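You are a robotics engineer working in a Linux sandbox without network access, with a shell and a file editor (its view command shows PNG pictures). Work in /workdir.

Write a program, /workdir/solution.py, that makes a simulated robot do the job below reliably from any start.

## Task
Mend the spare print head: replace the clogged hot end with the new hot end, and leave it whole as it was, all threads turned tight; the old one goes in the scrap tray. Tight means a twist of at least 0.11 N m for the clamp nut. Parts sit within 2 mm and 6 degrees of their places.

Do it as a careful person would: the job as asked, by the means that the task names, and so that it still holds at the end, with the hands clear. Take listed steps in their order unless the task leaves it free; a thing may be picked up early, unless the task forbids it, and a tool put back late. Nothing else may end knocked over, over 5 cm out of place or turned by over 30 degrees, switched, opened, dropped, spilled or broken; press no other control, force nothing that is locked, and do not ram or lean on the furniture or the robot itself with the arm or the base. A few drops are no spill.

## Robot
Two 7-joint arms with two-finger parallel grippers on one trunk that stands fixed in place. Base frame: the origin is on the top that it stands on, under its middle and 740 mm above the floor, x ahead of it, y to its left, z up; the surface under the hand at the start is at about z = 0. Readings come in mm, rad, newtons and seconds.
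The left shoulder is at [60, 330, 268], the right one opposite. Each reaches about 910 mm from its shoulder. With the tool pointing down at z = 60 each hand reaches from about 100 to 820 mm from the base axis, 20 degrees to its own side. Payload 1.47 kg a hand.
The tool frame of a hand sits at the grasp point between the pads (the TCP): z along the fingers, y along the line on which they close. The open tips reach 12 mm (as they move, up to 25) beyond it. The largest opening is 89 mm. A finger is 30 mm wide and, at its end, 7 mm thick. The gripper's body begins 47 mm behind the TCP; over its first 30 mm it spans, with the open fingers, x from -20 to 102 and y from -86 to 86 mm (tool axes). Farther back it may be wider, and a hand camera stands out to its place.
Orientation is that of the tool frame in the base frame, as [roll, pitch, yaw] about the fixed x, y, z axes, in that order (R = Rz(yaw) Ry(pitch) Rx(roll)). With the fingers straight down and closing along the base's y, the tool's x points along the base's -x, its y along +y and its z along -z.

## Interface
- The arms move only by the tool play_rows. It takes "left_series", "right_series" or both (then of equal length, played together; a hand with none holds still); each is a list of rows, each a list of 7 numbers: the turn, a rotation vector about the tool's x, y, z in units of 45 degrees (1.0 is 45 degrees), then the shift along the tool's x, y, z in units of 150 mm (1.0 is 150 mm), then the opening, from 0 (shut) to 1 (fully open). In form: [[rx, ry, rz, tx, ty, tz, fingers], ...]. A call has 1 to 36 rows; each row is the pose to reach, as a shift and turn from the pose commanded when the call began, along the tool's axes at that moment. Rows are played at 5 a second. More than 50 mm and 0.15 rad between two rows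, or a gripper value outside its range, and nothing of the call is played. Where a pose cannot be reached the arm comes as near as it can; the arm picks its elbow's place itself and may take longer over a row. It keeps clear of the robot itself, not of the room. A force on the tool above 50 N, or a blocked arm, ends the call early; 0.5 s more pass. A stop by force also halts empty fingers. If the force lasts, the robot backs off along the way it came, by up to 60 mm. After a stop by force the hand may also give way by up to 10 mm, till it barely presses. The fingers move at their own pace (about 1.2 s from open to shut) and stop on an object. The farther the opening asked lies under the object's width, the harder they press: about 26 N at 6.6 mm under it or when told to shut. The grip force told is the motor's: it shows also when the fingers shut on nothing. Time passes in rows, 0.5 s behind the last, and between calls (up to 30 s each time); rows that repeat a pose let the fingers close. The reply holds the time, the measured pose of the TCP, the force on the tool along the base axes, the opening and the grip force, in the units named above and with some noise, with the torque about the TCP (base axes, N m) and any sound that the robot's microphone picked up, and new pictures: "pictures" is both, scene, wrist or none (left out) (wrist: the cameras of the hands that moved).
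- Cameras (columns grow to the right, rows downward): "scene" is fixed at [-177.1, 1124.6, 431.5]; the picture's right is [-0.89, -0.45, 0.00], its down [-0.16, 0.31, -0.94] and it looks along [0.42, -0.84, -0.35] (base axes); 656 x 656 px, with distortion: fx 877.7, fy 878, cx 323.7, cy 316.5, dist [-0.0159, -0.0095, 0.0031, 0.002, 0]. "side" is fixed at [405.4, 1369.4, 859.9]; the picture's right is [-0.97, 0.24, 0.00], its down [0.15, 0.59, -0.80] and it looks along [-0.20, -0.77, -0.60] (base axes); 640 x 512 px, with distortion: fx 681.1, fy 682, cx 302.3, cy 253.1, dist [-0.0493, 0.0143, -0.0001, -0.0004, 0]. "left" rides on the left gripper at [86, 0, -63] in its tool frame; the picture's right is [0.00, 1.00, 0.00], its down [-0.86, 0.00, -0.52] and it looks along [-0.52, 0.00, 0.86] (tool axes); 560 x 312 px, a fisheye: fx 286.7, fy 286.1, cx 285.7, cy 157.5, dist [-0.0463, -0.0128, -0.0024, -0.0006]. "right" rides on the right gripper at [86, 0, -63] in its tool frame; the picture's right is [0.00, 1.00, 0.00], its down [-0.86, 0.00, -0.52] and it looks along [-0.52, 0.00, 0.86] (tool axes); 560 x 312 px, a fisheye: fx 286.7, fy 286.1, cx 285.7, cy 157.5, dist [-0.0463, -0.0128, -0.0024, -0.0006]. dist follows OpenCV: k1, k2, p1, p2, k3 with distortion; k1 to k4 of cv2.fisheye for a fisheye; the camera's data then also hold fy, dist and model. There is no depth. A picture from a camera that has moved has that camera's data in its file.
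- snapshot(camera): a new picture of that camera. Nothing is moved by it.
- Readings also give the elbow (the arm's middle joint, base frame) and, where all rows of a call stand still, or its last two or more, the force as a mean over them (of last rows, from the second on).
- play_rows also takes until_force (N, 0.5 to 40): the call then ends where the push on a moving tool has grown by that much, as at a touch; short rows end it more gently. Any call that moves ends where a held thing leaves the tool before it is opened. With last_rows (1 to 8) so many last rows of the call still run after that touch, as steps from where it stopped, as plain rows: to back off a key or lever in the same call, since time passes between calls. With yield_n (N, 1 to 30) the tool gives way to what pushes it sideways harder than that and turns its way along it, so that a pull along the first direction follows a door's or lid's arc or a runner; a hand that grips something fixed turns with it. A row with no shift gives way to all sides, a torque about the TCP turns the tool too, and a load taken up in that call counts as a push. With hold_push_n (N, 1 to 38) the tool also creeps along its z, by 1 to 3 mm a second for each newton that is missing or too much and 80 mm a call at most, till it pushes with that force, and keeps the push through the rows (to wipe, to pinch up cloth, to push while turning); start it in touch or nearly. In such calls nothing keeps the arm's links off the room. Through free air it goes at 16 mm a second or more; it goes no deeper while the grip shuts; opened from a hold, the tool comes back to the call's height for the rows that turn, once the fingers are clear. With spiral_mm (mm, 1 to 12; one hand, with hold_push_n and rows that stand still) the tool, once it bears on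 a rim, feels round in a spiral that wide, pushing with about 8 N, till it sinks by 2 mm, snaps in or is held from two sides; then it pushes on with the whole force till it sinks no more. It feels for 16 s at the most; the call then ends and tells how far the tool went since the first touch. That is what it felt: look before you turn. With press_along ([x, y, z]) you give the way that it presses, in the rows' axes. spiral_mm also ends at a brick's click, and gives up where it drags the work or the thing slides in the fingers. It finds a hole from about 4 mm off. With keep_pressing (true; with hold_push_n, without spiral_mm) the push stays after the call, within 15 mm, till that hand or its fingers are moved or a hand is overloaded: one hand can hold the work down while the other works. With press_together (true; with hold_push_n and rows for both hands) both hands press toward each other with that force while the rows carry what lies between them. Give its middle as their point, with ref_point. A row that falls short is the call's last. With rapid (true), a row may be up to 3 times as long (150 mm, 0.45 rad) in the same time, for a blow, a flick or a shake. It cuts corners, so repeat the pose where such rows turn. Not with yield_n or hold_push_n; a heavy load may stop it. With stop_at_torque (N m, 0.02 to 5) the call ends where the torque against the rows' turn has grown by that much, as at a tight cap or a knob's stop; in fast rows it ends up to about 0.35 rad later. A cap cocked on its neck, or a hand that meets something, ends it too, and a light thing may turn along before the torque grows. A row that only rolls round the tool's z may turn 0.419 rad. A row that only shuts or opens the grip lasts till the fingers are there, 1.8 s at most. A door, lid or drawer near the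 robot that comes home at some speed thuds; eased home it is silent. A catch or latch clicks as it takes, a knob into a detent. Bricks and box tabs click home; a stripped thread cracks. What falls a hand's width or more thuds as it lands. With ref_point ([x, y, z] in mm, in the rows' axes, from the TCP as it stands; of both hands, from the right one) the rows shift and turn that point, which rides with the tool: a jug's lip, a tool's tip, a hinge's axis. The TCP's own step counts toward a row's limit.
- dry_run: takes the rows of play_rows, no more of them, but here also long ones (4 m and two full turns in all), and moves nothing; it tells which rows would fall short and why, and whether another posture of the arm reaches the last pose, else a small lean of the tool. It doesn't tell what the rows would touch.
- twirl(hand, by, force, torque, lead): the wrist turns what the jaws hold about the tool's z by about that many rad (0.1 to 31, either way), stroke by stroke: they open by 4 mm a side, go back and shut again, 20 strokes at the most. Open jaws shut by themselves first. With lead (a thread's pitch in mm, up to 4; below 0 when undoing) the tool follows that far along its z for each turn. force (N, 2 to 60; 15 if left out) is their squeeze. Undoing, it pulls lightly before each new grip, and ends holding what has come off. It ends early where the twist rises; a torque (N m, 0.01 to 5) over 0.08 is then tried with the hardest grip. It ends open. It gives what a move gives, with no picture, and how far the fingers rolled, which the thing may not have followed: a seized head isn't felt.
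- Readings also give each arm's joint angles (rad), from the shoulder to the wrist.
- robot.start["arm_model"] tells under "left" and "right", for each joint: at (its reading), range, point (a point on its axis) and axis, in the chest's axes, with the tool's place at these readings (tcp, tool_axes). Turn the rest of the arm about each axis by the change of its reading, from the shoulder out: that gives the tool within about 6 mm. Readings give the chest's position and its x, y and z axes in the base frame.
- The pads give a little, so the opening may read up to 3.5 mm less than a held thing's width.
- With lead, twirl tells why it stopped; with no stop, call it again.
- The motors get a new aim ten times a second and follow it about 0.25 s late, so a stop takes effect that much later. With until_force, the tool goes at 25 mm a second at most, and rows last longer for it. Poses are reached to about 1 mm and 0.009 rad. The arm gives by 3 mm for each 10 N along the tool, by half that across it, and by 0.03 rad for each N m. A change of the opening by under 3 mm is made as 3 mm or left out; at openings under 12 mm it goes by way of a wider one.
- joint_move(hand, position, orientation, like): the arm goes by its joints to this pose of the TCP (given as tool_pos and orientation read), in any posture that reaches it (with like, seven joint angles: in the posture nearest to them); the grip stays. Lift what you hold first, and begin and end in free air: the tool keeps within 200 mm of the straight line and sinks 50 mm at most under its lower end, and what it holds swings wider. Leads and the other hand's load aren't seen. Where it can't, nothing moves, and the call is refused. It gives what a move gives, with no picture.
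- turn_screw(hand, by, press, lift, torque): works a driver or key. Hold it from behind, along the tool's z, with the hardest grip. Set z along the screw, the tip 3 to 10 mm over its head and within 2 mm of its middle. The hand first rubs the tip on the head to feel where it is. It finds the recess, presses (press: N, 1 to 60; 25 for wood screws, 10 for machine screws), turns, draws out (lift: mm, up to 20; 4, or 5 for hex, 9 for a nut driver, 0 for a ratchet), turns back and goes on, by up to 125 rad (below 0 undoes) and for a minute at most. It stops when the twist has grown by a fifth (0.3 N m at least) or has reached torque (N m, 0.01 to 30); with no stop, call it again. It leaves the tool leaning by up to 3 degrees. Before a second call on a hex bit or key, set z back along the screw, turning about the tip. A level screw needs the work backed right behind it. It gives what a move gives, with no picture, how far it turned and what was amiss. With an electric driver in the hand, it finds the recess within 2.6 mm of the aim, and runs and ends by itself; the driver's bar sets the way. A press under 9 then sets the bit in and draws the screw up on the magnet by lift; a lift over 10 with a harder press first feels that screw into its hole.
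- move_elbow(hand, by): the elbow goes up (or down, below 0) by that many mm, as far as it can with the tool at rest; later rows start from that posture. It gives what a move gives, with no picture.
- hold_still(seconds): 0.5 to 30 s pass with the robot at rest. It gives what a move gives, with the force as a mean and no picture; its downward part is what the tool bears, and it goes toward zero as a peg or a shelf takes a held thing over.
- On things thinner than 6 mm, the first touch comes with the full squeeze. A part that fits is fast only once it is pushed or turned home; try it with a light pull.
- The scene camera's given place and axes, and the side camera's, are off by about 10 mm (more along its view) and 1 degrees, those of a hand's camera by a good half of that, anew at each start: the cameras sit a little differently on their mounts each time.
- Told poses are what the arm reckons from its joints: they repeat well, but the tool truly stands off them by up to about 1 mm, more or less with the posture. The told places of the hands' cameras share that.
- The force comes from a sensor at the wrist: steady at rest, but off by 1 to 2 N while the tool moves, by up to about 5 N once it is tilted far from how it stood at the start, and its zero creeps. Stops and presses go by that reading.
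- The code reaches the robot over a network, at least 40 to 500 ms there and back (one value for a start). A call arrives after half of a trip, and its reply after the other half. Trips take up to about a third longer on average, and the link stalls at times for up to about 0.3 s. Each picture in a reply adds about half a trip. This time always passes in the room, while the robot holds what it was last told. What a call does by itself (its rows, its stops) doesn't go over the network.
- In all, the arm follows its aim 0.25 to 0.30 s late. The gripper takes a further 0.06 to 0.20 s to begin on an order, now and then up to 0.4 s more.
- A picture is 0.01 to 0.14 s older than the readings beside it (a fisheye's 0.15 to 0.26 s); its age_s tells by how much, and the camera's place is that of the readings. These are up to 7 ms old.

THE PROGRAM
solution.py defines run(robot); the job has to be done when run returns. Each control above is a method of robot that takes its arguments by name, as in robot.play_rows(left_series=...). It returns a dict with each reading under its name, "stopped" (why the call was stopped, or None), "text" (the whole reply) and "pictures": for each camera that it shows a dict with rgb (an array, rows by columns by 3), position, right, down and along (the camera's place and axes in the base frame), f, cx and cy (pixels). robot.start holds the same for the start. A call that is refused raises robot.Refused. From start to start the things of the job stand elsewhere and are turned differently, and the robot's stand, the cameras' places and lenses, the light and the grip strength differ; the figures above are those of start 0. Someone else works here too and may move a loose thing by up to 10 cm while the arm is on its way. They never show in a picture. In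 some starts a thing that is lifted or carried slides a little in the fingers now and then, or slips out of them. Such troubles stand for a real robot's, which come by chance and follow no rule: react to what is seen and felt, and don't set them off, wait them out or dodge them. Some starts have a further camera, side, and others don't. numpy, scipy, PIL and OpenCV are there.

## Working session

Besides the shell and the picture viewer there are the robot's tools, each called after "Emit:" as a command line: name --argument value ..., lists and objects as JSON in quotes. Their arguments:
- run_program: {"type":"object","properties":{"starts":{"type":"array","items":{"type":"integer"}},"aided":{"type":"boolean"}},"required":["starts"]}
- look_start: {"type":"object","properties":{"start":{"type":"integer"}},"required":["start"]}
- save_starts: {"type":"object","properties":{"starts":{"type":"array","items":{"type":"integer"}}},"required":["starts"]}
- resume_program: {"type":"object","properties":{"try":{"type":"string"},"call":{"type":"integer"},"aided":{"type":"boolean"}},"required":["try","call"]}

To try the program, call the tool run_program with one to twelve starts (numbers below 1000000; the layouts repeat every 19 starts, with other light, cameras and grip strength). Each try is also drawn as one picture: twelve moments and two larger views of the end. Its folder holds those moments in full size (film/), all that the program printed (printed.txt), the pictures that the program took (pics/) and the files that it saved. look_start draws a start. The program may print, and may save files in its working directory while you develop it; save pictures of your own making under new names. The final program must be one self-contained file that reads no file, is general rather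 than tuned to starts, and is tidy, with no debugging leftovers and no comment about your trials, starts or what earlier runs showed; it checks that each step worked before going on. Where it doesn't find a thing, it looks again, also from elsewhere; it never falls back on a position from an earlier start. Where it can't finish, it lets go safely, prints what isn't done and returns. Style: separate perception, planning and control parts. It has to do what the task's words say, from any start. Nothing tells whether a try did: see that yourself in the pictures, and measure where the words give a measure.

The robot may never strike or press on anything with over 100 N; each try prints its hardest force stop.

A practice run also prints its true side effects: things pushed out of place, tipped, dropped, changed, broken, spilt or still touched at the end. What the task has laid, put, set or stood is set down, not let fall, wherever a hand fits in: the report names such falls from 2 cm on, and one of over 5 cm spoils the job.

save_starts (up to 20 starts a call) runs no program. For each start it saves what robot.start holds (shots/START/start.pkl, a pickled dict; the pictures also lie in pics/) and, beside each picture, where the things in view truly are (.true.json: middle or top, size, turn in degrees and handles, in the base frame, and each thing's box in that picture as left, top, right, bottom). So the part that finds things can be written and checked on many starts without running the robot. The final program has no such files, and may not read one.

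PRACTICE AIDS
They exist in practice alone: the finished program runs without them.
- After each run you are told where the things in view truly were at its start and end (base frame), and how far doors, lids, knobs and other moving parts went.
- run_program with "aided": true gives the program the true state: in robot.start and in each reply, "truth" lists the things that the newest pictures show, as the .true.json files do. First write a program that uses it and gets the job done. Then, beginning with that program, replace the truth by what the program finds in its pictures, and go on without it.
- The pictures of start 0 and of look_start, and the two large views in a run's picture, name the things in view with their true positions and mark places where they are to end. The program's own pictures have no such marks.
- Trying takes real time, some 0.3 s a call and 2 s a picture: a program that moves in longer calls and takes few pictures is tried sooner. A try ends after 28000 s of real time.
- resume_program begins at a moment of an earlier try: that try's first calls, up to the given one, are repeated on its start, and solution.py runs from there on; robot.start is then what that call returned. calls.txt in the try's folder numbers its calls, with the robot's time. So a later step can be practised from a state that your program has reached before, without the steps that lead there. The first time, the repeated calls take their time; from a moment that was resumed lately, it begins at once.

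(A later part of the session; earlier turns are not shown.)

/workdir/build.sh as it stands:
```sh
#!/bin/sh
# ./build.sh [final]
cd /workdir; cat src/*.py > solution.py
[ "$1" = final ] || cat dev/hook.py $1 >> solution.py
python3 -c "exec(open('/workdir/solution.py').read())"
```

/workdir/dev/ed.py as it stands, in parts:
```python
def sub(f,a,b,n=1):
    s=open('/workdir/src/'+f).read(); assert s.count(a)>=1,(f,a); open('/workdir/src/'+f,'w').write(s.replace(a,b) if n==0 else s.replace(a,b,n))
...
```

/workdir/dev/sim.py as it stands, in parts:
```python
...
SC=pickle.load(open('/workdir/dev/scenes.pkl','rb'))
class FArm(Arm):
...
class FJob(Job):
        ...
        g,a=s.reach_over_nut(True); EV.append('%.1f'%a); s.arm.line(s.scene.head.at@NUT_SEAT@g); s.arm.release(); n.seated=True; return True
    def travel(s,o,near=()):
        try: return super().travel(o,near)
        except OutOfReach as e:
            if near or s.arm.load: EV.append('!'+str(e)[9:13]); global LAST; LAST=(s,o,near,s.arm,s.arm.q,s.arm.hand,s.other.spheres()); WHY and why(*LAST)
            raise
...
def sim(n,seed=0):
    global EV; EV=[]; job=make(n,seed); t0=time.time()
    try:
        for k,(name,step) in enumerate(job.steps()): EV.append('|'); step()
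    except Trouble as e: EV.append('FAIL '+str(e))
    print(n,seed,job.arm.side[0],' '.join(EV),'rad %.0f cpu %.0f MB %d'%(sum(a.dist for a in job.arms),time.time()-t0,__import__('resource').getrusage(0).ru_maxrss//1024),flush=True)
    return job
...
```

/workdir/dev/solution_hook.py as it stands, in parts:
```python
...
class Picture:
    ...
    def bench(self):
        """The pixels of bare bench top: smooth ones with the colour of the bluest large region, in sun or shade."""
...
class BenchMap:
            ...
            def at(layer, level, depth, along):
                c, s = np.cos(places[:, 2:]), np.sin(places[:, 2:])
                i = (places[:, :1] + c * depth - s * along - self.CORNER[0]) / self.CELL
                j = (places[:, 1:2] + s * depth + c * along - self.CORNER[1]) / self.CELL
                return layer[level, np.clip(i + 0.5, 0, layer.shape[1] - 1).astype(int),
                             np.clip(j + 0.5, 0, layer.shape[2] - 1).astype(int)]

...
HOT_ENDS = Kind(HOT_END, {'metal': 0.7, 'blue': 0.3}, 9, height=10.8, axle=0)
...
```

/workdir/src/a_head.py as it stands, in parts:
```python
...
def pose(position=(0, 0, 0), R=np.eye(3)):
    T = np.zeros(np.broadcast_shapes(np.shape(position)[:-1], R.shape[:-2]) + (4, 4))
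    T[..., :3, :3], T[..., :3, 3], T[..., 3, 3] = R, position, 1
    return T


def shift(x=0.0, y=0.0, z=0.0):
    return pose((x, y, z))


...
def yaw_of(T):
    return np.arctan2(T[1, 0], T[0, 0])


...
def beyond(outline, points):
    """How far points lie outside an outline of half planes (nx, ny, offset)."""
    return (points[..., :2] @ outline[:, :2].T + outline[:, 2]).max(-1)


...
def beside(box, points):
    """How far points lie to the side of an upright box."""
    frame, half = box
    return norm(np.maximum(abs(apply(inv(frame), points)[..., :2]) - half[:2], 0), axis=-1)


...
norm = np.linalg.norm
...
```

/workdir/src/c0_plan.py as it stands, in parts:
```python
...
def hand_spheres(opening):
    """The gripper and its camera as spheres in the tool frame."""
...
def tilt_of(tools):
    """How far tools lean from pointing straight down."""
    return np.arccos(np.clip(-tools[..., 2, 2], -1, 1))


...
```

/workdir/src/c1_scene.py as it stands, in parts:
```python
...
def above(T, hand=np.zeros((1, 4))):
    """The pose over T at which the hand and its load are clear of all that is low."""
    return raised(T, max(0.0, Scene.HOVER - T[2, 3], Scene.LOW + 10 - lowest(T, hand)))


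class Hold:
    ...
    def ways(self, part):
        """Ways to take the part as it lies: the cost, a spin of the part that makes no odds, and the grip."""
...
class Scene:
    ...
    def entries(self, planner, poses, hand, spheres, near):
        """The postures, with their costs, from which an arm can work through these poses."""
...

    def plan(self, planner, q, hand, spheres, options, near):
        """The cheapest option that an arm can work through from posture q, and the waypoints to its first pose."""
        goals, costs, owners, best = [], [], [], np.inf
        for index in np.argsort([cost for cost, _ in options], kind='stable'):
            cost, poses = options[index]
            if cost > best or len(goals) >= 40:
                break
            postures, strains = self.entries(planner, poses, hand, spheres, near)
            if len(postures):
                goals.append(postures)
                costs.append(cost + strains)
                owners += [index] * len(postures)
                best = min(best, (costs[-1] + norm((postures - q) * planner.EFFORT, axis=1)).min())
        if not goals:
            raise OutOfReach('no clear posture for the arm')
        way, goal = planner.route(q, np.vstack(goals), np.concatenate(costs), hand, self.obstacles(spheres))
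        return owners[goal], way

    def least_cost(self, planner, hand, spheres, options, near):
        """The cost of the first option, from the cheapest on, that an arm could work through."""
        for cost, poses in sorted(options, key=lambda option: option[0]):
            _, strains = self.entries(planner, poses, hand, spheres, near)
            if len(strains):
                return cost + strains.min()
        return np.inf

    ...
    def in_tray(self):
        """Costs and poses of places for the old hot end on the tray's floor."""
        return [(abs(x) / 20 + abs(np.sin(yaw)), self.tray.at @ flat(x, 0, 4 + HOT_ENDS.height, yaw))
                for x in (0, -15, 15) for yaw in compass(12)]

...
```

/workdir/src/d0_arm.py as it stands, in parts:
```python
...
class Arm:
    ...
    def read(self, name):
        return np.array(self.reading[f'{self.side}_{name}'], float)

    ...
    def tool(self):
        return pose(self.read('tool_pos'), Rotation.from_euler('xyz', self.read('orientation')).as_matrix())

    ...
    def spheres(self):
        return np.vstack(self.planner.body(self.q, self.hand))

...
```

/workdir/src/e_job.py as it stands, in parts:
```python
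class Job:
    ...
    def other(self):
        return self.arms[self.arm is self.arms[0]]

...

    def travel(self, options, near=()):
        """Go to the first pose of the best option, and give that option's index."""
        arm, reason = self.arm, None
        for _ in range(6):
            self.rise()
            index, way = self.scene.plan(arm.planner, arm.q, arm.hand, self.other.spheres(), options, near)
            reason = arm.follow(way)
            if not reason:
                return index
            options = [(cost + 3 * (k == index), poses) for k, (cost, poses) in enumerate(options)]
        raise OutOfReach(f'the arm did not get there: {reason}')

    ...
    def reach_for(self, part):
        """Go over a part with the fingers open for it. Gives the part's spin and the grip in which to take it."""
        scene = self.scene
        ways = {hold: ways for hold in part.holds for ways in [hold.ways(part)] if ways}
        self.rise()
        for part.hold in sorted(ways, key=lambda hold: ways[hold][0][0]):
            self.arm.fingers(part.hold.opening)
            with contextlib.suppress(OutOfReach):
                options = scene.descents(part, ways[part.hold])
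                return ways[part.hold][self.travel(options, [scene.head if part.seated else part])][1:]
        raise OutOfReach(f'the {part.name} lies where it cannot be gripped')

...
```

```bash
cd /workdir; cat > dev/sim2.py <<'EOF'
import sys
_a=sys.argv; sys.argv=['x']
exec(open('/workdir/dev/sim.py').read())
sys.argv=_a
_f=FArm.follow
def follow(s,way):
    if s.load:
        Q=np.vstack([np.linspace(a,b,30) for a,b in zip([s._q]+list(way[:-1]),way)])
        T=s.kin.tool(Q); P=T[:,:3,3]; L=norm(np.diff(P,axis=0),axis=1).sum()
        sc=JOB[0].scene
        top=sc.bench.top(); hull=ConvexHull(top).equations
        out=beyond(hull,P).max()
        lf=min([beside((l@shift(96,0,0),np.array([96,210,5])),P).min() for l in sc.leaflets]+[999])
        n=sum(int(np.ceil(abs(b-a).max()/0.5)) for a,b in zip([s._q]+list(way[:-1]),way))
        EV.append('[%s n%d L%.0f z%.0f out%.0f lf%.0f]'%(s.load.name.split()[0][:3],n,L,P[:,2].max(),out,lf))
    return _f(s,way)
FArm.follow=follow
_m=make; JOB=[None]
def make(n,seed=0): JOB[0]=_m(n,seed); return JOB[0]
if __name__=='__main__':
    import multiprocessing
    def f(a): sim(*a)
    seeds=eval(sys.argv[1]); ns=[int(a) for a in sys.argv[2:]] or sorted(SC)
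    with multiprocessing.Pool(2) as P: P.map(f,[(n,s) for n in ns for s in seeds],1)
EOF
OMP_NUM_THREADS=1 timeout 570 python3 dev/sim2.py [0] 2>&1 | sort -n | sed 's/ |//g' | cut -c1-330
```

```text
0 0 l 8.2 inf swap -2.6 [cla n2 L118 z143 out-296 lf86] [fan n3 L187 z144 out-288 lf106] [clo n2 L214 z148 out-268 lf157] [new n9 L125 z143 out-282 lf76] [fan n3 L187 z143 out-288 lf106] [cla n5 L118 z145 out-296 lf86] 2.6 rad 33 cpu 20 MB 119
1 0 l 2.3 inf swap -2.6 [cla n2 L107 z144 out-316 lf52] [fan n4 L268 z197 out-173 lf119] [clo n2 L214 z147 out-272 lf103] [new n4 L241 z146 out-260 lf74] [fan n3 L227 z143 out-173 lf120] [cla n3 L107 z144 out-316 lf52] 2.6 rad 29 cpu 23 MB 119
2 0 r inf 3.6 swap -2.6 [cla n2 L84 z154 out-295 lf70] [fan n3 L146 z145 out-308 lf83] [clo n12 L923 z318 out-229 lf6] tilt [new n11 L305 z160 out-287 lf61] [fan n3 L149 z152 out-308 lf83] [cla n6 L258 z221 out-295 lf70] 2.6 rad 37 cpu 44 MB 126
3 0 l 2.2 inf swap -2.6 [cla n2 L69 z142 out-303 lf73] [fan n3 L124 z144 out-284 lf75] [clo n2 L214 z148 out-276 lf146] [new n3 L204 z141 out-277 lf84] [fan n3 L124 z145 out-284 lf75] [cla n3 L69 z142 out-303 lf73] 2.6 rad 27 cpu 18 MB 126
4 0 l 6.7 inf swap -2.6 [cla n3 L240 z171 out-311 lf26] [fan n2 L286 z148 out-284 lf65] [clo n4 L223 z169 out-276 lf59] [new n8 L335 z249 out-278 lf69] [fan n2 L287 z155 out-284 lf66] [cla n2 L244 z163 out-307 lf22] 2.6 rad 33 cpu 27 MB 130
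5 0 l 3.8 inf swap -2.6 [cla n1 L69 z142 out-315 lf73] [fan n3 L124 z142 out-285 lf77] [clo n2 L213 z145 out-274 lf150] [new n2 L100 z140 out-201 lf183] [fan n3 L124 z143 out-285 lf77] [cla n3 L69 z142 out-315 lf73] 2.6 rad 21 cpu 19 MB 126
6 0 r 24.3 12.9 swap -2.6 [cla n2 L81 z143 out-320 lf51] [fan n3 L150 z142 out-284 lf62] [clo n12 L1157 z442 out-197 lf0] [new n12 L1227 z411 out-165 lf0] [fan n3 L150 z142 out-284 lf62] [cla n5 L82 z147 out-320 lf51] 2.6 rad 42 cpu 20 MB 130
7 0 l 8.5 10.0 swap -2.6 [cla n2 L132 z144 out-200 lf165] [fan n1 L144 z142 out-162 lf202] [clo n3 L215 z170 out-270 lf190] [new n1 L103 z143 out-280 lf108] [fan n1 L144 z142 out-162 lf202] [cla n9 L133 z145 out-200 lf165] 2.6 rad 25 cpu 23 MB 126
8 0 l 1.3 inf swap -2.6 [cla n3 L126 z152 out-291 lf77] [fan n2 L213 z154 out-284 lf129] [clo n5 L209 z140 out-277 lf163] [new n2 L148 z156 out-277 lf84] [fan n2 L213 z154 out-284 lf129] [cla n2 L195 z171 out-305 lf91] 2.6 rad 29 cpu 22 MB 130
9 0 l 3.6 21.6 swap -2.6 [cla n1 L68 z143 out-315 lf64] [fan n2 L148 z147 out-296 lf108] [clo n9 L716 z212 out-246 lf41] tilt [new n6 L97 z140 out-197 lf166] [fan n12 L256 z175 out-296 lf108] [cla n2 L68 z142 out-315 lf64] 2.6 rad 32 cpu 22 MB 130
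10 0 l 3.3 inf swap -2.6 [cla n1 L117 z145 out-306 lf87] [fan n3 L160 z141 out-284 lf139] [clo n3 L117 z142 out-201 lf199] [new n7 L144 z153 out-278 lf72] [fan n3 L160 z142 out-284 lf139] [cla n3 L140 z164 out-306 lf87] 2.6 rad 26 cpu 23 MB 130
11 0 l 5.7 inf swap -2.6 [cla n3 L282 z197 out-287 lf15] [fan n3 L229 z142 out-163 lf90] [clo n3 L212 z155 out-276 lf61] [new n2 L104 z145 out-277 lf69] [fan n4 L229 z142 out-163 lf90] [cla n3 L244 z185 out-320 lf7] 2.6 rad 31 cpu 23 MB 130
12 0 l 3.4 inf swap -2.6 [cla n1 L89 z143 out-318 lf40] [fan n2 L148 z142 out-296 lf88] [clo n2 L214 z147 out-276 lf76] [new n10 L523 z290 out-95 lf125] [fan n2 L148 z142 out-296 lf88] [cla n1 L89 z143 out-318 lf40] 2.6 rad 38 cpu 24 MB 131
13 0 l 7.3 inf swap -2.6 [cla n3 L179 z206 out-304 lf62] [fan n2 L163 z157 out-280 lf112] [clo n5 L209 z140 out-273 lf105] [new n9 L98 z142 out-273 lf87] [fan n2 L162 z155 out-280 lf112] [cla n2 L131 z190 out-304 lf62] 2.6 rad 35 cpu 19 MB 130
14 0 l 1.3 inf swap -2.6 [cla n2 L99 z143 out-323 lf75] [fan n2 L213 z154 out-292 lf92] [clo n5 L209 z140 out-282 lf68] [new n9 L151 z146 out-217 lf138] [fan n2 L213 z154 out-292 lf92] [cla n3 L222 z221 out-316 lf74] 2.6 rad 34 cpu 25 MB 131
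15 0 l 3.7 5.1 swap -2.6 [cla n3 L256 z184 out-120 lf163] [fan n3 L203 z147 out-118 lf200] [clo n4 L225 z178 out-278 lf183] [new n8 L122 z173 out-182 lf206] [fan n3 L202 z146 out-118 lf200] [cla n8 L233 z145 out-120 lf163] 2.6 rad 32 cpu 26 MB 130
16 0 l 4.1 inf swap -2.6 [cla n2 L72 z142 out-319 lf81] [fan n2 L144 z147 out-295 lf82] [clo n2 L214 z146 out-286 lf154] [new n3 L139 z141 out-288 lf111] [fan n2 L144 z146 out-295 lf82] [cla n4 L72 z143 out-319 lf81] 2.6 rad 27 cpu 17 MB 131
17 0 l 1.3 inf swap -2.6 [cla n2 L177 z195 out-300 lf40] [fan n2 L222 z156 out-277 lf81] [clo n5 L209 z140 out-270 lf62] [new n1 L129 z146 out-218 lf136] [fan n2 L223 z159 out-277 lf81] [cla n2 L219 z216 out-312 lf40] 2.6 rad 31 cpu 20 MB 130
18 0 l 2.5 4.0 swap -2.6 [cla n2 L135 z148 out-218 lf155] [fan n1 L186 z147 out-105 lf192] [clo n4 L217 z166 out-269 lf172] [new n7 L99 z140 out-198 lf199] [fan n1 L186 z145 out-105 lf193] [cla n2 L135 z146 out-218 lf155] 2.0 rad 21 cpu 20 MB 131
```

```bash
cd /workdir; cp -r src dev/src_039; cat dev/ed.py; python3 - <<'EOF'
exec(open('/workdir/dev/ed.py').read())
sub('c1_scene.py','''    def plan(self, planner, q, hand, spheres, options, near):
        """The cheapest option that an arm can work through from posture q, and the waypoints to its first pose."""
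''','''    def plan(self, planner, q, hand, spheres, options, near, onward=()):
        """The cheapest option that an arm can work through from posture q, and the waypoints to its first pose.

        Onward are postures one of which comes next: the nearer to those the arm ends, the better.
        """
''')
sub('c1_scene.py','''            if len(postures):
                goals.append(postures)
''','''            if len(postures):
                if len(onward):
                    strains += 3 * cKDTree(onward * planner.EFFORT).query(postures * planner.EFFORT)[0]
                goals.append(postures)
''')
sub('c1_scene.py','''    def least_cost(self''','''    def deliveries(self, planner, spheres, part):
        """The postures in which an arm can bring a part to its place in the tray or on the head, if that comes next."""
        target, places = self.head, [] if part.seated else [part.seat @ spin for spin in part.kind.spins[::2]]
        hand = hand_spheres(part.hold.opening)
        if part is self.old:
            target, places = self.tray, [at for _, at in self.in_tray()[:12]]
        else:
            places = [self.head.at @ place for place in (places if part is self.nut else places[:1])]
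        postures = [self.entries(planner, [above(at @ part.grip), at @ part.grip], hand, spheres, [target])[0] for at in places]
        return np.vstack([np.zeros((0, 7)), *postures])

    def least_cost(self''')
sub('e_job.py','''    def travel(self, options, near=()):''','''    def travel(self, options, near=(), onward=()):''')
sub('e_job.py','''self.other.spheres(), options, near)
            reason''','''self.other.spheres(), options, near, onward)
            reason''')
sub('e_job.py','''                return ways[part.hold][self.travel(options, [scene.head if part.seated else part])][1:]''','''                onward = scene.deliveries(self.arm.planner, self.other.spheres(), part)
                return ways[part.hold][self.travel(options, [scene.head if part.seated else part], onward)][1:]''')
EOF
sed -i 's/def travel(s,o,near=()):/def travel(s,o,near=(),onward=()):/; s/try: return super().travel(o,near)/try: return super().travel(o,near,onward)/' dev/sim.py
OMP_NUM_THREADS=1 timeout 570 python3 dev/sim2.py [0] 2 6 9 12 4 13 2>&1 | sort -n | sed 's/ |//g' | cut -c1-330
```

```text
def sub(f,a,b,n=1):
    s=open('/workdir/src/'+f).read(); assert s.count(a)>=1,(f,a); open('/workdir/src/'+f,'w').write(s.replace(a,b) if n==0 else s.replace(a,b,n))
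def between(f,a,b,new):
    s=open('/workdir/src/'+f).read(); i=s.index(a); j=s.index(b,i) if b else len(s); open('/workdir/src/'+f,'w').write(s[:i]+new+s[j:])
2 0 r inf 3.6 swap -2.6 [cla n2 L84 z154 out-295 lf70] [fan n3 L146 z145 out-308 lf83] [clo n12 L923 z318 out-229 lf6] tilt [new n11 L305 z160 out-287 lf61] [fan n3 L149 z152 out-308 lf83] [cla n3 L138 z188 out-295 lf70] 2.6 rad 39 cpu 48 MB 120
4 0 l 6.7 inf swap -2.6 [cla n3 L240 z171 out-311 lf26] [fan n2 L286 z148 out-284 lf65] [clo n3 L212 z155 out-276 lf64] [new n8 L335 z249 out-278 lf69] [fan n2 L287 z154 out-284 lf66] [cla n2 L244 z163 out-307 lf22] 2.6 rad 33 cpu 23 MB 126
6 0 r 24.3 12.9 swap -2.6 [cla n2 L81 z143 out-320 lf51] [fan n3 L150 z142 out-284 lf62] [clo n12 L1157 z442 out-197 lf0] [new n12 L1002 z449 out-253 lf0] [fan n3 L150 z142 out-284 lf62] [cla n5 L82 z147 out-320 lf51] 2.6 rad 42 cpu 20 MB 117
9 0 l 3.6 21.6 swap -2.6 [cla n1 L68 z143 out-315 lf64] [fan n2 L148 z147 out-296 lf108] [clo n9 L919 z301 out-267 lf51] tilt tilt tilt [new n6 L97 z140 out-197 lf166] [fan n2 L150 z150 out-296 lf108] [cla n2 L68 z142 out-315 lf64] 2.6 rad 23 cpu 23 MB 125
12 0 l 3.4 inf swap -2.6 [cla n1 L89 z143 out-318 lf40] [fan n2 L148 z142 out-296 lf88] [clo n2 L214 z147 out-276 lf76] [new n10 L523 z290 out-95 lf125] [fan n3 L151 z148 out-296 lf87] [cla n1 L89 z143 out-318 lf40] 2.6 rad 39 cpu 20 MB 130
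13 0 l 7.3 inf swap -2.6 [cla n3 L179 z206 out-304 lf62] [fan n2 L163 z157 out-280 lf112] [clo n5 L209 z141 out-273 lf106] [new n9 L98 z141 out-273 lf87] [fan n2 L162 z155 out-280 lf112] [cla n1 L82 z143 out-304 lf62] 2.6 rad 35 cpu 18 MB 130
```

```bash
cd /workdir; cat > dev/sim3.py <<'EOF'
import sys
_a=sys.argv; sys.argv=['x']
exec(open('/workdir/dev/sim.py').read())
sys.argv=_a
_f=FArm.follow
def follow(s,way):
    if s.load and s.load.kind is HOT_ENDS:
        print(s.load.name, s.side)
        for q in [s._q]+list(way):
            T=s.kin.tool(q); print('   ',q,T[:3,3].round(),'yaw %.0f tilt %.2f'%(np.degrees(yaw_of(T)),tilt_of(T)))
    return _f(s,way)
FArm.follow=follow
for n in map(int,sys.argv[1:]):
    j=sim(n); sc=j.scene; print('head',sc.head.at[:2,3],np.degrees(yaw_of(sc.head.at)),'tray',sc.tray.at[:2,3],np.degrees(yaw_of(sc.tray.at)),'leaf',[(l[:2,3],np.degrees(yaw_of(l)).round()) for l in sc.leaflets], j.arm.kin.low,j.arm.kin.high)
EOF
OMP_NUM_THREADS=1 timeout 570 python3 dev/sim3.py 2 6 9 12 2>&1 | cut -c1-250
```

```text
clogged hot end right
    [ 2.5  -1.85 -0.92  2.96 -0.97  1.95  1.56] [  99. -156.  140.] yaw 45 tilt 0.00
    [ 2.06 -1.02 -0.35  2.69 -0.21  1.5   1.11] [  44. -130.  246.] yaw 45 tilt 0.10
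    [ 0.89 -0.84  0.29  2.84  0.24  1.14  1.71] [ 148. -106.  178.] yaw -42 tilt 0.00
    [ 1.96 -0.77 -0.2   2.83  2.65 -0.78  2.38] [ 107. -127.  172.] yaw 164 tilt 0.40
    [ 2.69 -0.54 -0.5   2.76  2.82 -0.9   1.45] [   2. -187.  140.] yaw -122 tilt 0.00
new hot end right
    [ 2.19 -0.88 -1.42  2.3   2.2  -1.22  1.33] [ 362. -245.  140.] yaw 178 tilt 0.00
    [ 2.17 -1.19 -1.18  2.52  2.05 -1.44 -0.31] [ 321. -241.  154.] yaw -70 tilt 0.06
    [ 2.65 -1.33 -0.85  2.87  2.32 -1.51 -2.35] [ 151. -211.  157.] yaw 95 tilt 0.00
    [ 2.6  -0.69 -0.85  2.72  2.54 -1.01 -1.69] [  99. -156.  140.] yaw 45 tilt 0.00
2 0 r | inf 3.6 swap | -2.6 | | tilt | | | 2.6 rad 39 cpu 47 MB 150
head [ 113.41 -141.59] 45.0 tray [   2. -187.] 88.0 leaf [(array([283.58, -76.03]), np.float64(44.0))] [-3.05 -2.02 -3.05 -0.05 -3.05 -1.66 -3.05] [3.05 2.06 3.05 3.16 3.05 3.11 3.05]
clogged hot end right
    [-1.16  0.83  2.55  2.88 -0.49  1.05  1.03] [ 99. -85. 140.] yaw 45 tilt 0.00
    [-0.2   0.27  1.67  2.22 -0.32  0.98  1.62] [131. 109. 174.] yaw 2 tilt 0.00
    [ 0.79 -0.22  0.38  1.77  0.08  1.58  2.26] [194.  57. 399.] yaw -63 tilt 0.00
    [ 2.05 -0.49 -1.03  1.8  -0.42  1.61  0.43] [380. -61. 375.] yaw 36 tilt 0.00
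    [ 2.41 -1.36 -0.75  3.   -0.74  1.47  1.39] [  44. -143.  140.] yaw 53 tilt 0.00
new hot end right
    [ 2.56  0.76 -2.35  2.76  0.52  1.15 -2.12] [ 309. -277.  140.] yaw 108 tilt 0.12
    [ 2.12 -0.17 -0.69  1.53 -0.01  1.79 -2.31] [137.  65. 449.] yaw -145 tilt 0.11
    [ 2.67 -1.54 -1.06  2.79 -1.08  1.71  1.57] [ 99. -85. 140.] yaw 45 tilt 0.00
6 0 r | 24.3 12.9 swap | -2.6 | | | | | 2.6 rad 42 cpu 18 MB 157
head [113.41 -70.59] 45.0 tray [  35. -155.] -126.99999999999999 leaf [(array([267.17, -46.31]), np.float64(41.0)), (array([ 680.76, -423.24]), np.float64(45.0))] [-3.05 -2.02 -3.05 -0.05 -3.05 -1.66 -3.05] [3.05 2.06 3.05 3.16 3.05 3.11 3.05]
clogged hot end left
    [ 1.82 -1.38 -0.93  2.9  -0.91  1.53  1.62] [210. 170. 140.] yaw 0 tilt 0.00
    [ 1.85 -0.58 -1.09  2.48 -2.81 -0.27 -0.87] [269. -11. 228.] yaw 117 tilt 0.90
    [ 1.85  0.24 -1.98  2.6  -2.24 -1.23 -1.65] [253. 165. 189.] yaw 136 tilt 0.71
    [ 1.89  0.56 -2.43  2.71 -2.69 -0.92 -2.42] [230. 370. 140.] yaw 93 tilt 0.00
new hot end left
    [ 2.74  1.16 -2.17  2.81 -2.37 -1.33 -0.18] [117. 195. 140.] yaw 175 tilt 0.12
    [ 2.27  1.03 -2.03  2.66 -2.22 -1.28  2.72] [210. 170. 140.] yaw 0 tilt 0.00
9 0 l | 3.6 21.6 swap | -2.6 | | tilt tilt tilt | | | 2.6 rad 23 cpu 22 MB 162
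head [230. 170.] 0.0 tray [230. 370.] 93.0 leaf [(array([359.79, 249.02]), np.float64(15.0)), (array([ 382.5, -480. ]), np.float64(0.0))] [-3.05 -2.02 -3.05 -0.05 -3.05 -1.66 -3.05] [3.05 2.06 3.05 3.16 3.05 3.11 3.05]
clogged hot end left
    [ 1.04 -0.84 -0.8   2.81  2.5  -1.09 -2.37] [210. 370. 140.] yaw -0 tilt 0.00
    [ 0.88 -0.77 -1.39  2.36  2.29 -1.13 -1.51] [230. 570. 140.] yaw 93 tilt 0.00
new hot end left
    [ 2.65 -0.55 -0.55  2.75  2.79 -0.91  1.94] [ 18. 179. 140.] yaw 154 tilt 0.00
    [ 2.12 -0.55 -0.65  2.26  2.81 -1.35 -0.27] [160. 138. 290.] yaw 71 tilt 0.00
    [ 0.99 -0.8  -0.78  2.81  2.53 -1.06 -2.42] [210. 370. 140.] yaw -0 tilt 0.00
12 0 l | 3.4 inf swap | -2.6 | | | | | 2.6 rad 39 cpu 20 MB 166
head [230. 370.] 0.0 tray [230. 570.] 93.0 leaf [(array([346.27, 400.59]), np.float64(11.0)), (array([ 382.5, -280. ]), np.float64(0.0))] [-3.05 -2.02 -3.05 -0.05 -3.05 -1.66 -3.05] [3.05 2.06 3.05 3.16 3.05 3.11 3.05]
```

```bash
cd /workdir; cp dev/src_039/*.py src/; sed -i 's/def travel(s,o,near=(),onward=()):/def travel(s,o,near=()):/; s/try: return super().travel(o,near,onward)/try: return super().travel(o,near)/' dev/sim.py; ./build.sh final; cp solution.py dev/final_040.py; wc solution.py; grep -c "_LOG" solution.py
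```

```text
  2088  12863 106836 solution.py
0
```

Emit:
run_program --starts '[1100,1101,1102,1103,1104,1105,1106,1107,1108,1109,1110,1111]' --aided false

```text
start 1100: the program ran to its end; ended at 999 s after 439 calls; force stops 0; side effects: none; picture: runs/040_start1100/film.png
truly, at the start (base frame, mm): new hot end middle [157.0, 155.0, 11.0], turned -115.0 degrees; fan shroud middle [228.0, 270.0, 50.0], turned -90.0 degrees; clamp nut middle [253.0, 256.0, 70.0], turned -90.0 degrees; clogged hot end middle [209.0, 270.0, 44.0], turned -90.0 degrees; scrap top [230.0, 470.0, 4.0], turned -87.0 degrees; leaflet middle [453.0, 266.0, 133.0], turned -74.0 degrees; scrap tray middle [230.0, 470.0, 13.0], turned -87.0 degrees; ball bearing middle [290.0, -114.0, 16.0], turned -90.0 degrees; ball bearing middle [289.0, -148.0, 15.0], turned 0.0 degrees; ball bearing middle [289.0, -188.0, 15.0], turned 0.0 degrees; ball bearing middle [289.0, -228.0, 15.0], turned 0.0 degrees; axle pin middle [141.0, -130.0, 7.0], turned -170.0 degrees
truly, at the end (base frame, mm): new hot end middle [210.0, 270.0, 44.0], turned -90.0 degrees; fan shroud middle [228.0, 270.0, 50.0], turned -90.0 degrees; clamp nut middle [253.0, 256.0, 70.0], turned 71.0 degrees; clogged hot end middle [229.0, 473.0, 15.0], turned 3.0 degrees; scrap top [230.0, 470.0, 4.0], turned -87.0 degrees; leaflet middle [453.0, 266.0, 133.0], turned -74.0 degrees; scrap tray middle [230.0, 470.0, 13.0], turned -87.0 degrees; ball bearing middle [290.0, -114.0, 16.0], turned -90.0 degrees; leaflet middle [479.0, -380.0, 133.0], turned -90.0 degrees; ball bearing middle [289.0, -148.0, 15.0], turned 0.0 degrees; axle pin middle [141.0, -130.0, 7.0], turned -170.0 degrees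; platter middle [260.0, -580.0, 11.0], turned -90.0 degrees; ball bearing middle [289.0, -188.0, 15.0], turned 0.0 degrees; turntable base middle [210.0, -380.0, 30.0], turned -90.0 degrees

start 1101: the program ran to its end; ended at 861 s after 433 calls; force stops 0; side effects: none; picture: runs/040_start1101/film.png
truly, at the start (base frame, mm): new hot end middle [220.0, 137.0, 11.0], turned -67.0 degrees; fan shroud middle [122.0, 80.0, 50.0], turned 90.0 degrees; clamp nut middle [97.0, 94.0, 70.0], turned 90.0 degrees; clogged hot end middle [141.0, 80.0, 44.0], turned 90.0 degrees; scrap top [120.0, -120.0, 4.0], turned 93.0 degrees; axle pin middle [209.0, 480.0, 7.0], turned 10.0 degrees; axle pin middle [209.0, 540.0, 7.0], turned 5.0 degrees; axle pin middle [209.0, 600.0, 7.0], turned 0.0 degrees
truly, at the end (base frame, mm): new hot end middle [141.0, 80.0, 44.0], turned 90.0 degrees; fan shroud middle [122.0, 80.0, 50.0], turned 90.0 degrees; clamp nut middle [97.0, 94.0, 70.0], turned 77.0 degrees; clogged hot end middle [117.0, -123.0, 15.0], turned -147.0 degrees; scrap top [120.0, -120.0, 4.0], turned 93.0 degrees; scrap tray middle [120.0, -120.0, 13.0], turned 93.0 degrees; leaflet middle [-155.0, 3.0, 133.0], turned 90.0 degrees; axle pin middle [209.0, 600.0, 7.0], turned 0.0 degrees; turntable base middle [140.0, 730.0, 30.0], turned 90.0 degrees; axle pin middle [209.0, 540.0, 7.0], turned 5.0 degrees

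start 1102: the program ran to its end; ended at 1020 s after 454 calls; force stops 0; side effects: none; picture: runs/040_start1102/film.png
truly, at the start (base frame, mm): new hot end middle [319.0, 323.0, 11.0], turned 154.0 degrees; fan shroud middle [228.0, 370.0, 50.0], turned -90.0 degrees; clamp nut middle [253.0, 356.0, 70.0], turned -90.0 degrees; clogged hot end middle [209.0, 370.0, 44.0], turned -90.0 degrees; scrap top [230.0, 570.0, 4.0], turned -87.0 degrees; ball bearing middle [290.0, -14.0, 16.0], turned -90.0 degrees; ball bearing middle [289.0, -48.0, 15.0], turned 0.0 degrees; ball bearing middle [289.0, -88.0, 15.0], turned 0.0 degrees; ball bearing middle [289.0, -128.0, 15.0], turned 0.0 degrees; scrap tray middle [230.0, 570.0, 13.0], turned -87.0 degrees; leaflet middle [497.0, 333.0, 133.0], turned -93.0 degrees; axle pin middle [141.0, -30.0, 7.0], turned -170.0 degrees; leaflet middle [479.0, -280.0, 133.0], turned -90.0 degrees; axle pin middle [141.0, -90.0, 7.0], turned -175.0 degrees; axle pin middle [142.0, -150.0, 7.0], turned -180.0 degrees
truly, at the end (base frame, mm): new hot end middle [210.0, 370.0, 44.0], turned -90.0 degrees; fan shroud middle [228.0, 370.0, 50.0], turned -90.0 degrees; clamp nut middle [253.0, 356.0, 70.0], turned 67.0 degrees; clogged hot end middle [235.0, 570.0, 15.0], turned 3.0 degrees; scrap top [230.0, 570.0, 4.0], turned -87.0 degrees; leaflet middle [497.0, 333.0, 133.0], turned -93.0 degrees; scrap tray middle [230.0, 570.0, 13.0], turned -87.0 degrees; ball bearing middle [290.0, -14.0, 16.0], turned -90.0 degrees; platter middle [260.0, -480.0, 11.0], turned -90.0 degrees; leaflet middle [479.0, -280.0, 133.0], turned -90.0 degrees; ball bearing middle [289.0, -48.0, 15.0], turned 0.0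 degrees; axle pin middle [141.0, -30.0, 7.0], turned -170.0 degrees

start 1103: the program ran to its end; ended at 962 s after 456 calls; force stops 0; side effects: none; picture: runs/040_start1103/film.png
truly, at the start (base frame, mm): new hot end middle [196.0, 146.0, 11.0], turned 154.0 degrees; fan shroud middle [228.0, 370.0, 50.0], turned -90.0 degrees; clamp nut middle [253.0, 356.0, 70.0], turned -90.0 degrees; clogged hot end middle [209.0, 370.0, 44.0], turned -90.0 degrees; scrap top [230.0, 570.0, 4.0], turned -87.0 degrees; ball bearing middle [290.0, -14.0, 16.0], turned -90.0 degrees; ball bearing middle [289.0, -48.0, 15.0], turned 0.0 degrees; ball bearing middle [289.0, -88.0, 15.0], turned 0.0 degrees; ball bearing middle [289.0, -128.0, 15.0], turned 0.0 degrees; leaflet middle [479.0, -280.0, 133.0], turned -90.0 degrees; scrap tray middle [230.0, 570.0, 13.0], turned -87.0 degrees; axle pin middle [141.0, -30.0, 7.0], turned -170.0 degrees
truly, at the end (base frame, mm): new hot end middle [210.0, 370.0, 44.0], turned -90.0 degrees; fan shroud middle [228.0, 370.0, 50.0], turned -90.0 degrees; clamp nut middle [253.0, 356.0, 70.0], turned 3.0 degrees; clogged hot end middle [229.0, 569.0, 15.0], turned 3.0 degrees; scrap top [230.0, 570.0, 4.0], turned -87.0 degrees; leaflet middle [448.0, 431.0, 133.0], turned -101.0 degrees; scrap tray middle [230.0, 570.0, 13.0], turned -87.0 degrees; ball bearing middle [290.0, -14.0, 16.0], turned -90.0 degrees; ball bearing middle [289.0, -48.0, 15.0], turned 0.0 degrees; leaflet middle [479.0, -280.0, 133.0], turned -90.0 degrees; axle pin middle [141.0, -30.0, 7.0], turned -170.0 degrees; platter middle [260.0, -480.0, 11.0], turned -90.0 degrees

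start 1104: the program ran to its end; ended at 1031 s after 452 calls; force stops 0; side effects: none; picture: runs/040_start1104/film.png
truly, at the start (base frame, mm): new hot end middle [362.0, -245.0, 11.0], turned 88.0 degrees; fan shroud middle [112.0, -143.0, 50.0], turned -45.0 degrees; clamp nut middle [139.0, -135.0, 70.0], turned -45.0 degrees; clogged hot end middle [99.0, -156.0, 44.0], turned -45.0 degrees; scrap top [2.0, -187.0, 4.0], turned -92.0 degrees; leaflet middle [353.0, -9.0, 133.0], turned -46.0 degrees; axle pin middle [376.0, -529.0, 7.0], turned -130.0 degrees; axle pin middle [333.0, -487.0, 7.0], turned -125.0 degrees; ball bearing middle [479.0, -423.0, 15.0], turned 45.0 degrees; axle pin middle [418.0, -572.0, 7.0], turned -135.0 degrees; ball bearing middle [451.0, -395.0, 15.0], turned 45.0 degrees; ball bearing middle [507.0, -452.0, 15.0], turned 45.0 degrees; ball bearing middle [427.0, -371.0, 16.0], turned -45.0 degrees; turntable base middle [558.0, -615.0, 30.0], turned -45.0 degrees; leaflet middle [749.0, -425.0, 133.0], turned -45.0 degrees
truly, at the end (base frame, mm): new hot end middle [99.0, -156.0, 44.0], turned -45.0 degrees; fan shroud middle [112.0, -143.0, 50.0], turned -45.0 degrees; clamp nut middle [139.0, -135.0, 70.0], turned 110.0 degrees; clogged hot end middle [5.0, -189.0, 15.0], turned 148.0 degrees; scrap top [2.0, -187.0, 4.0], turned -92.0 degrees; leaflet middle [353.0, -9.0, 133.0], turned -46.0 degrees; scrap tray middle [2.0, -187.0, 13.0], turned -92.0 degrees; ball bearing middle [427.0, -371.0, 16.0], turned -45.0 degrees; ball bearing middle [451.0, -395.0, 15.0], turned 45.0 degrees; axle pin middle [333.0, -487.0, 7.0], turned -125.0 degrees

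start 1105: the program ran to its end; ended at 824 s after 416 calls; force stops 0; side effects: none; picture: runs/040_start1105/film.png
truly, at the start (base frame, mm): new hot end middle [305.0, 193.0, 11.0], turned -97.0 degrees; fan shroud middle [228.0, 370.0, 50.0], turned -90.0 degrees; clamp nut middle [253.0, 356.0, 70.0], turned -90.0 degrees; clogged hot end middle [209.0, 370.0, 44.0], turned -90.0 degrees; scrap top [230.0, 570.0, 4.0], turned -87.0 degrees; ball bearing middle [290.0, -14.0, 16.0], turned -90.0 degrees; ball bearing middle [289.0, -48.0, 15.0], turned 0.0 degrees; ball bearing middle [289.0, -88.0, 15.0], turned 0.0 degrees; leaflet middle [479.0, -280.0, 133.0], turned -90.0 degrees; ball bearing middle [289.0, -128.0, 15.0], turned 0.0 degrees; scrap tray middle [230.0, 570.0, 13.0], turned -87.0 degrees
truly, at the end (base frame, mm): new hot end middle [210.0, 370.0, 44.0], turned -90.0 degrees; fan shroud middle [229.0, 370.0, 50.0], turned -90.0 degrees; clamp nut middle [253.0, 356.0, 70.0], turned 59.0 degrees; clogged hot end middle [232.0, 570.0, 15.0], turned 3.0 degrees; scrap top [230.0, 570.0, 4.0], turned -87.0 degrees; leaflet middle [491.0, 418.0, 133.0], turned -92.0 degrees; scrap tray middle [230.0, 570.0, 13.0], turned -87.0 degrees; ball bearing middle [290.0, -14.0, 16.0], turned -90.0 degrees; platter middle [260.0, -480.0, 11.0], turned -90.0 degrees; leaflet middle [479.0, -280.0, 133.0], turned -90.0 degrees; ball bearing middle [289.0, -48.0, 15.0], turned 0.0 degrees; axle pin middle [141.0, -30.0, 7.0], turned -170.0 degrees

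start 1106: the program ran to its end; ended at 1009 s after 463 calls; force stops 0; side effects: none; picture: runs/040_start1106/film.png
truly, at the start (base frame, mm): new hot end middle [235.0, 264.0, 11.0], turned 48.0 degrees; fan shroud middle [228.0, 370.0, 50.0], turned -90.0 degrees; clamp nut middle [253.0, 356.0, 70.0], turned -90.0 degrees; clogged hot end middle [209.0, 370.0, 44.0], turned -90.0 degrees; scrap top [230.0, 570.0, 4.0], turned -87.0 degrees; ball bearing middle [290.0, -14.0, 16.0], turned -90.0 degrees; ball bearing middle [289.0, -48.0, 15.0], turned 0.0 degrees; scrap tray middle [230.0, 570.0, 13.0], turned -87.0 degrees; ball bearing middle [289.0, -88.0, 15.0], turned 0.0 degrees; ball bearing middle [289.0, -128.0, 15.0], turned 0.0 degrees; leaflet middle [413.0, 430.0, 133.0], turned -85.0 degrees; leaflet middle [479.0, -280.0, 133.0], turned -90.0 degrees; axle pin middle [141.0, -30.0, 7.0], turned -170.0 degrees
truly, at the end (base frame, mm): new hot end middle [210.0, 370.0, 44.0], turned -90.0 degrees; fan shroud middle [228.0, 370.0, 50.0], turned -90.0 degrees; clamp nut middle [253.0, 356.0, 70.0], turned 74.0 degrees; clogged hot end middle [229.0, 569.0, 15.0], turned 3.0 degrees; scrap top [230.0, 570.0, 4.0], turned -87.0 degrees; leaflet middle [413.0, 430.0, 133.0], turned -85.0 degrees; scrap tray middle [230.0, 570.0, 13.0], turned -87.0 degrees; leaflet middle [479.0, -280.0, 133.0], turned -90.0 degrees; ball bearing middle [290.0, -14.0, 16.0], turned -90.0 degrees; ball bearing middle [289.0, -48.0, 15.0], turned 0.0 degrees; axle pin middle [141.0, -30.0, 7.0], turned -170.0 degrees

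start 1107: the program ran to its end; ended at 931 s after 450 calls; force stops 0; side effects: none; picture: runs/040_start1107/film.png
truly, at the start (base frame, mm): new hot end middle [133.0, 208.0, 11.0], turned -176.0 degrees; fan shroud middle [228.0, 270.0, 50.0], turned -90.0 degrees; clamp nut middle [253.0, 256.0, 70.0], turned -90.0 degrees; clogged hot end middle [209.0, 270.0, 44.0], turned -90.0 degrees; scrap top [230.0, 470.0, 4.0], turned -87.0 degrees; leaflet middle [494.0, 332.0, 133.0], turned -94.0 degrees; scrap tray middle [230.0, 470.0, 13.0], turned -87.0 degrees; ball bearing middle [290.0, -114.0, 16.0], turned -90.0 degrees; ball bearing middle [289.0, -148.0, 15.0], turned 0.0 degrees; ball bearing middle [289.0, -188.0, 15.0], turned 0.0 degrees; ball bearing middle [289.0, -228.0, 15.0], turned 0.0 degrees
truly, at the end (base frame, mm): new hot end middle [209.0, 270.0, 44.0], turned -90.0 degrees; fan shroud middle [228.0, 270.0, 50.0], turned -90.0 degrees; clamp nut middle [253.0, 256.0, 70.0], turned -18.0 degrees; clogged hot end middle [228.0, 470.0, 15.0], turned -177.0 degrees; scrap top [230.0, 470.0, 4.0], turned -87.0 degrees; scrap tray middle [230.0, 470.0, 13.0], turned -87.0 degrees; leaflet middle [494.0, 332.0, 133.0], turned -94.0 degrees; ball bearing middle [290.0, -114.0, 16.0], turned -90.0 degrees; axle pin middle [141.0, -130.0, 7.0], turned -170.0 degrees; ball bearing middle [289.0, -148.0, 15.0], turned 0.0 degrees; platter middle [260.0, -580.0, 11.0], turned -90.0 degrees; axle pin middle [141.0, -190.0, 7.0], turned -175.0 degrees; ball bearing middle [289.0, -188.0, 15.0], turned 0.0 degrees

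start 1108: the program ran to its end; ended at 987 s after 471 calls; force stops 0; side effects: none; picture: runs/040_start1108/film.png
truly, at the start (base frame, mm): new hot end middle [307.0, -278.0, 11.0], turned 18.0 degrees; fan shroud middle [112.0, -72.0, 50.0], turned -45.0 degrees; clamp nut middle [139.0, -64.0, 70.0], turned -45.0 degrees; clogged hot end middle [99.0, -85.0, 44.0], turned -45.0 degrees; scrap top [35.0, -155.0, 4.0], turned 53.0 degrees; leaflet middle [340.0, 17.0, 133.0], turned -49.0 degrees; axle pin middle [376.0, -459.0, 7.0], turned -130.0 degrees; axle pin middle [418.0, -501.0, 7.0], turned -135.0 degrees; axle pin middle [333.0, -416.0, 7.0], turned -125.0 degrees; ball bearing middle [479.0, -353.0, 15.0], turned 45.0 degrees; ball bearing middle [507.0, -381.0, 15.0], turned 45.0 degrees; ball bearing middle [451.0, -324.0, 15.0], turned 45.0 degrees; ball bearing middle [427.0, -300.0, 16.0], turned -45.0 degrees; turntable base middle [558.0, -545.0, 30.0], turned -45.0 degrees
truly, at the end (base frame, mm): new hot end middle [99.0, -85.0, 44.0], turned -46.0 degrees; fan shroud middle [112.0, -72.0, 50.0], turned -45.0 degrees; clamp nut middle [139.0, -64.0, 70.0], turned 76.0 degrees; clogged hot end middle [43.0, -142.0, 15.0], turned 142.0 degrees; scrap top [35.0, -155.0, 4.0], turned 53.0 degrees; leaflet middle [340.0, 17.0, 133.0], turned -49.0 degrees; scrap tray middle [35.0, -155.0, 13.0], turned 53.0 degrees; ball bearing middle [427.0, -300.0, 16.0], turned -45.0 degrees; ball bearing middle [451.0, -324.0, 15.0], turned 45.0 degrees

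start 1109: the program ran to its end; ended at 929 s after 459 calls; force stops 0; side effects: none; picture: runs/040_start1109/film.png
truly, at the start (base frame, mm): new hot end middle [40.0, 95.0, 11.0], turned 95.0 degrees; fan shroud middle [122.0, 80.0, 50.0], turned 90.0 degrees; clamp nut middle [97.0, 94.0, 70.0], turned 90.0 degrees; clogged hot end middle [141.0, 80.0, 44.0], turned 90.0 degrees; scrap top [120.0, -120.0, 4.0], turned 93.0 degrees; axle pin middle [209.0, 480.0, 7.0], turned 10.0 degrees; axle pin middle [209.0, 540.0, 7.0], turned 5.0 degrees; axle pin middle [208.0, 600.0, 7.0], turned 0.0 degrees
truly, at the end (base frame, mm): new hot end middle [140.0, 80.0, 44.0], turned 90.0 degrees; fan shroud middle [122.0, 80.0, 50.0], turned 90.0 degrees; clamp nut middle [97.0, 94.0, 70.0], turned 161.0 degrees; clogged hot end middle [124.0, -119.0, 15.0], turned -147.0 degrees; scrap top [120.0, -120.0, 4.0], turned 93.0 degrees; leaflet middle [-159.0, 147.0, 133.0], turned 91.0 degrees; scrap tray middle [120.0, -120.0, 13.0], turned 93.0 degrees; ball bearing middle [60.0, 464.0, 16.0], turned 90.0 degrees; ball bearing middle [61.0, 498.0, 15.0], turned 180.0 degrees; axle pin middle [209.0, 480.0, 7.0], turned 10.0 degrees

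start 1110: the program ran to its end; ended at 870 s after 442 calls; force stops 0; side effects: none; picture: runs/040_start1110/film.png
truly, at the start (base frame, mm): new hot end middle [332.0, 197.0, 11.0], turned -133.0 degrees; fan shroud middle [228.0, 270.0, 50.0], turned -90.0 degrees; clamp nut middle [253.0, 256.0, 70.0], turned -90.0 degrees; clogged hot end middle [209.0, 270.0, 44.0], turned -90.0 degrees; scrap top [230.0, 470.0, 4.0], turned -87.0 degrees; leaflet middle [507.0, 354.0, 133.0], turned -88.0 degrees; scrap tray middle [230.0, 470.0, 13.0], turned -87.0 degrees; ball bearing middle [290.0, -114.0, 16.0], turned -90.0 degrees; ball bearing middle [289.0, -148.0, 15.0], turned 0.0 degrees; ball bearing middle [289.0, -188.0, 15.0], turned 0.0 degrees; ball bearing middle [289.0, -228.0, 15.0], turned 0.0 degrees
truly, at the end (base frame, mm): new hot end middle [210.0, 270.0, 44.0], turned -90.0 degrees; fan shroud middle [228.0, 270.0, 50.0], turned -90.0 degrees; clamp nut middle [253.0, 256.0, 70.0], turned -29.0 degrees; clogged hot end middle [232.0, 471.0, 15.0], turned -177.0 degrees; scrap top [230.0, 470.0, 4.0], turned -87.0 degrees; scrap tray middle [230.0, 470.0, 13.0], turned -87.0 degrees; leaflet middle [507.0, 354.0, 133.0], turned -88.0 degrees; ball bearing middle [290.0, -114.0, 16.0], turned -90.0 degrees; ball bearing middle [289.0, -148.0, 15.0], turned 0.0 degrees; platter middle [260.0, -580.0, 11.0], turned -90.0 degrees; ball bearing middle [289.0, -188.0, 15.0], turned 0.0 degrees

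start 1111: the program ran to its end; ended at 872 s after 422 calls; force stops 0; side effects: none; picture: runs/040_start1111/film.png
truly, at the start (base frame, mm): new hot end middle [117.0, 197.0, 11.0], turned 85.0 degrees; fan shroud middle [228.0, 170.0, 50.0], turned -90.0 degrees; clamp nut middle [253.0, 156.0, 70.0], turned -90.0 degrees; clogged hot end middle [209.0, 170.0, 44.0], turned -90.0 degrees; scrap top [230.0, 370.0, 4.0], turned -87.0 degrees; leaflet middle [453.0, 274.0, 133.0], turned -75.0 degrees; scrap tray middle [230.0, 370.0, 13.0], turned -87.0 degrees; ball bearing middle [290.0, -214.0, 16.0], turned -90.0 degrees
truly, at the end (base frame, mm): new hot end middle [210.0, 170.0, 44.0], turned -90.0 degrees; fan shroud middle [228.0, 170.0, 50.0], turned -90.0 degrees; clamp nut middle [253.0, 156.0, 70.0], turned 129.0 degrees; clogged hot end middle [233.0, 369.0, 15.0], turned -177.0 degrees; scrap top [230.0, 370.0, 4.0], turned -87.0 degrees; leaflet middle [453.0, 274.0, 133.0], turned -75.0 degrees; scrap tray middle [230.0, 370.0, 13.0], turned -87.0 degrees; platter middle [260.0, -680.0, 11.0], turned -90.0 degrees; leaflet middle [479.0, -480.0, 133.0], turned -90.0 degrees
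```

```bash
cd /workdir; for d in runs/040_*; do echo "$d $(wc -c < $d/printed.txt) $(grep -ci 'crack\|thud' $d/calls.txt)"; done; head -5 runs/040_start1108/calls.txt | cut -c1-200
```

```text
runs/040_start1100 0 0
runs/040_start1101 0 0
runs/040_start1102 0 0
runs/040_start1103 0 0
runs/040_start1104 0 0
runs/040_start1105 0 0
runs/040_start1106 0 0
runs/040_start1107 0 0
runs/040_start1108 0 0
runs/040_start1109 0 0
runs/040_start1110 0 0
runs/040_start1111 0 0
1 1.9 s joint_move
2 3.5 s joint_move
3 5.0 s joint_move
4 6.5 s joint_move
5 8.0 s joint_move
```

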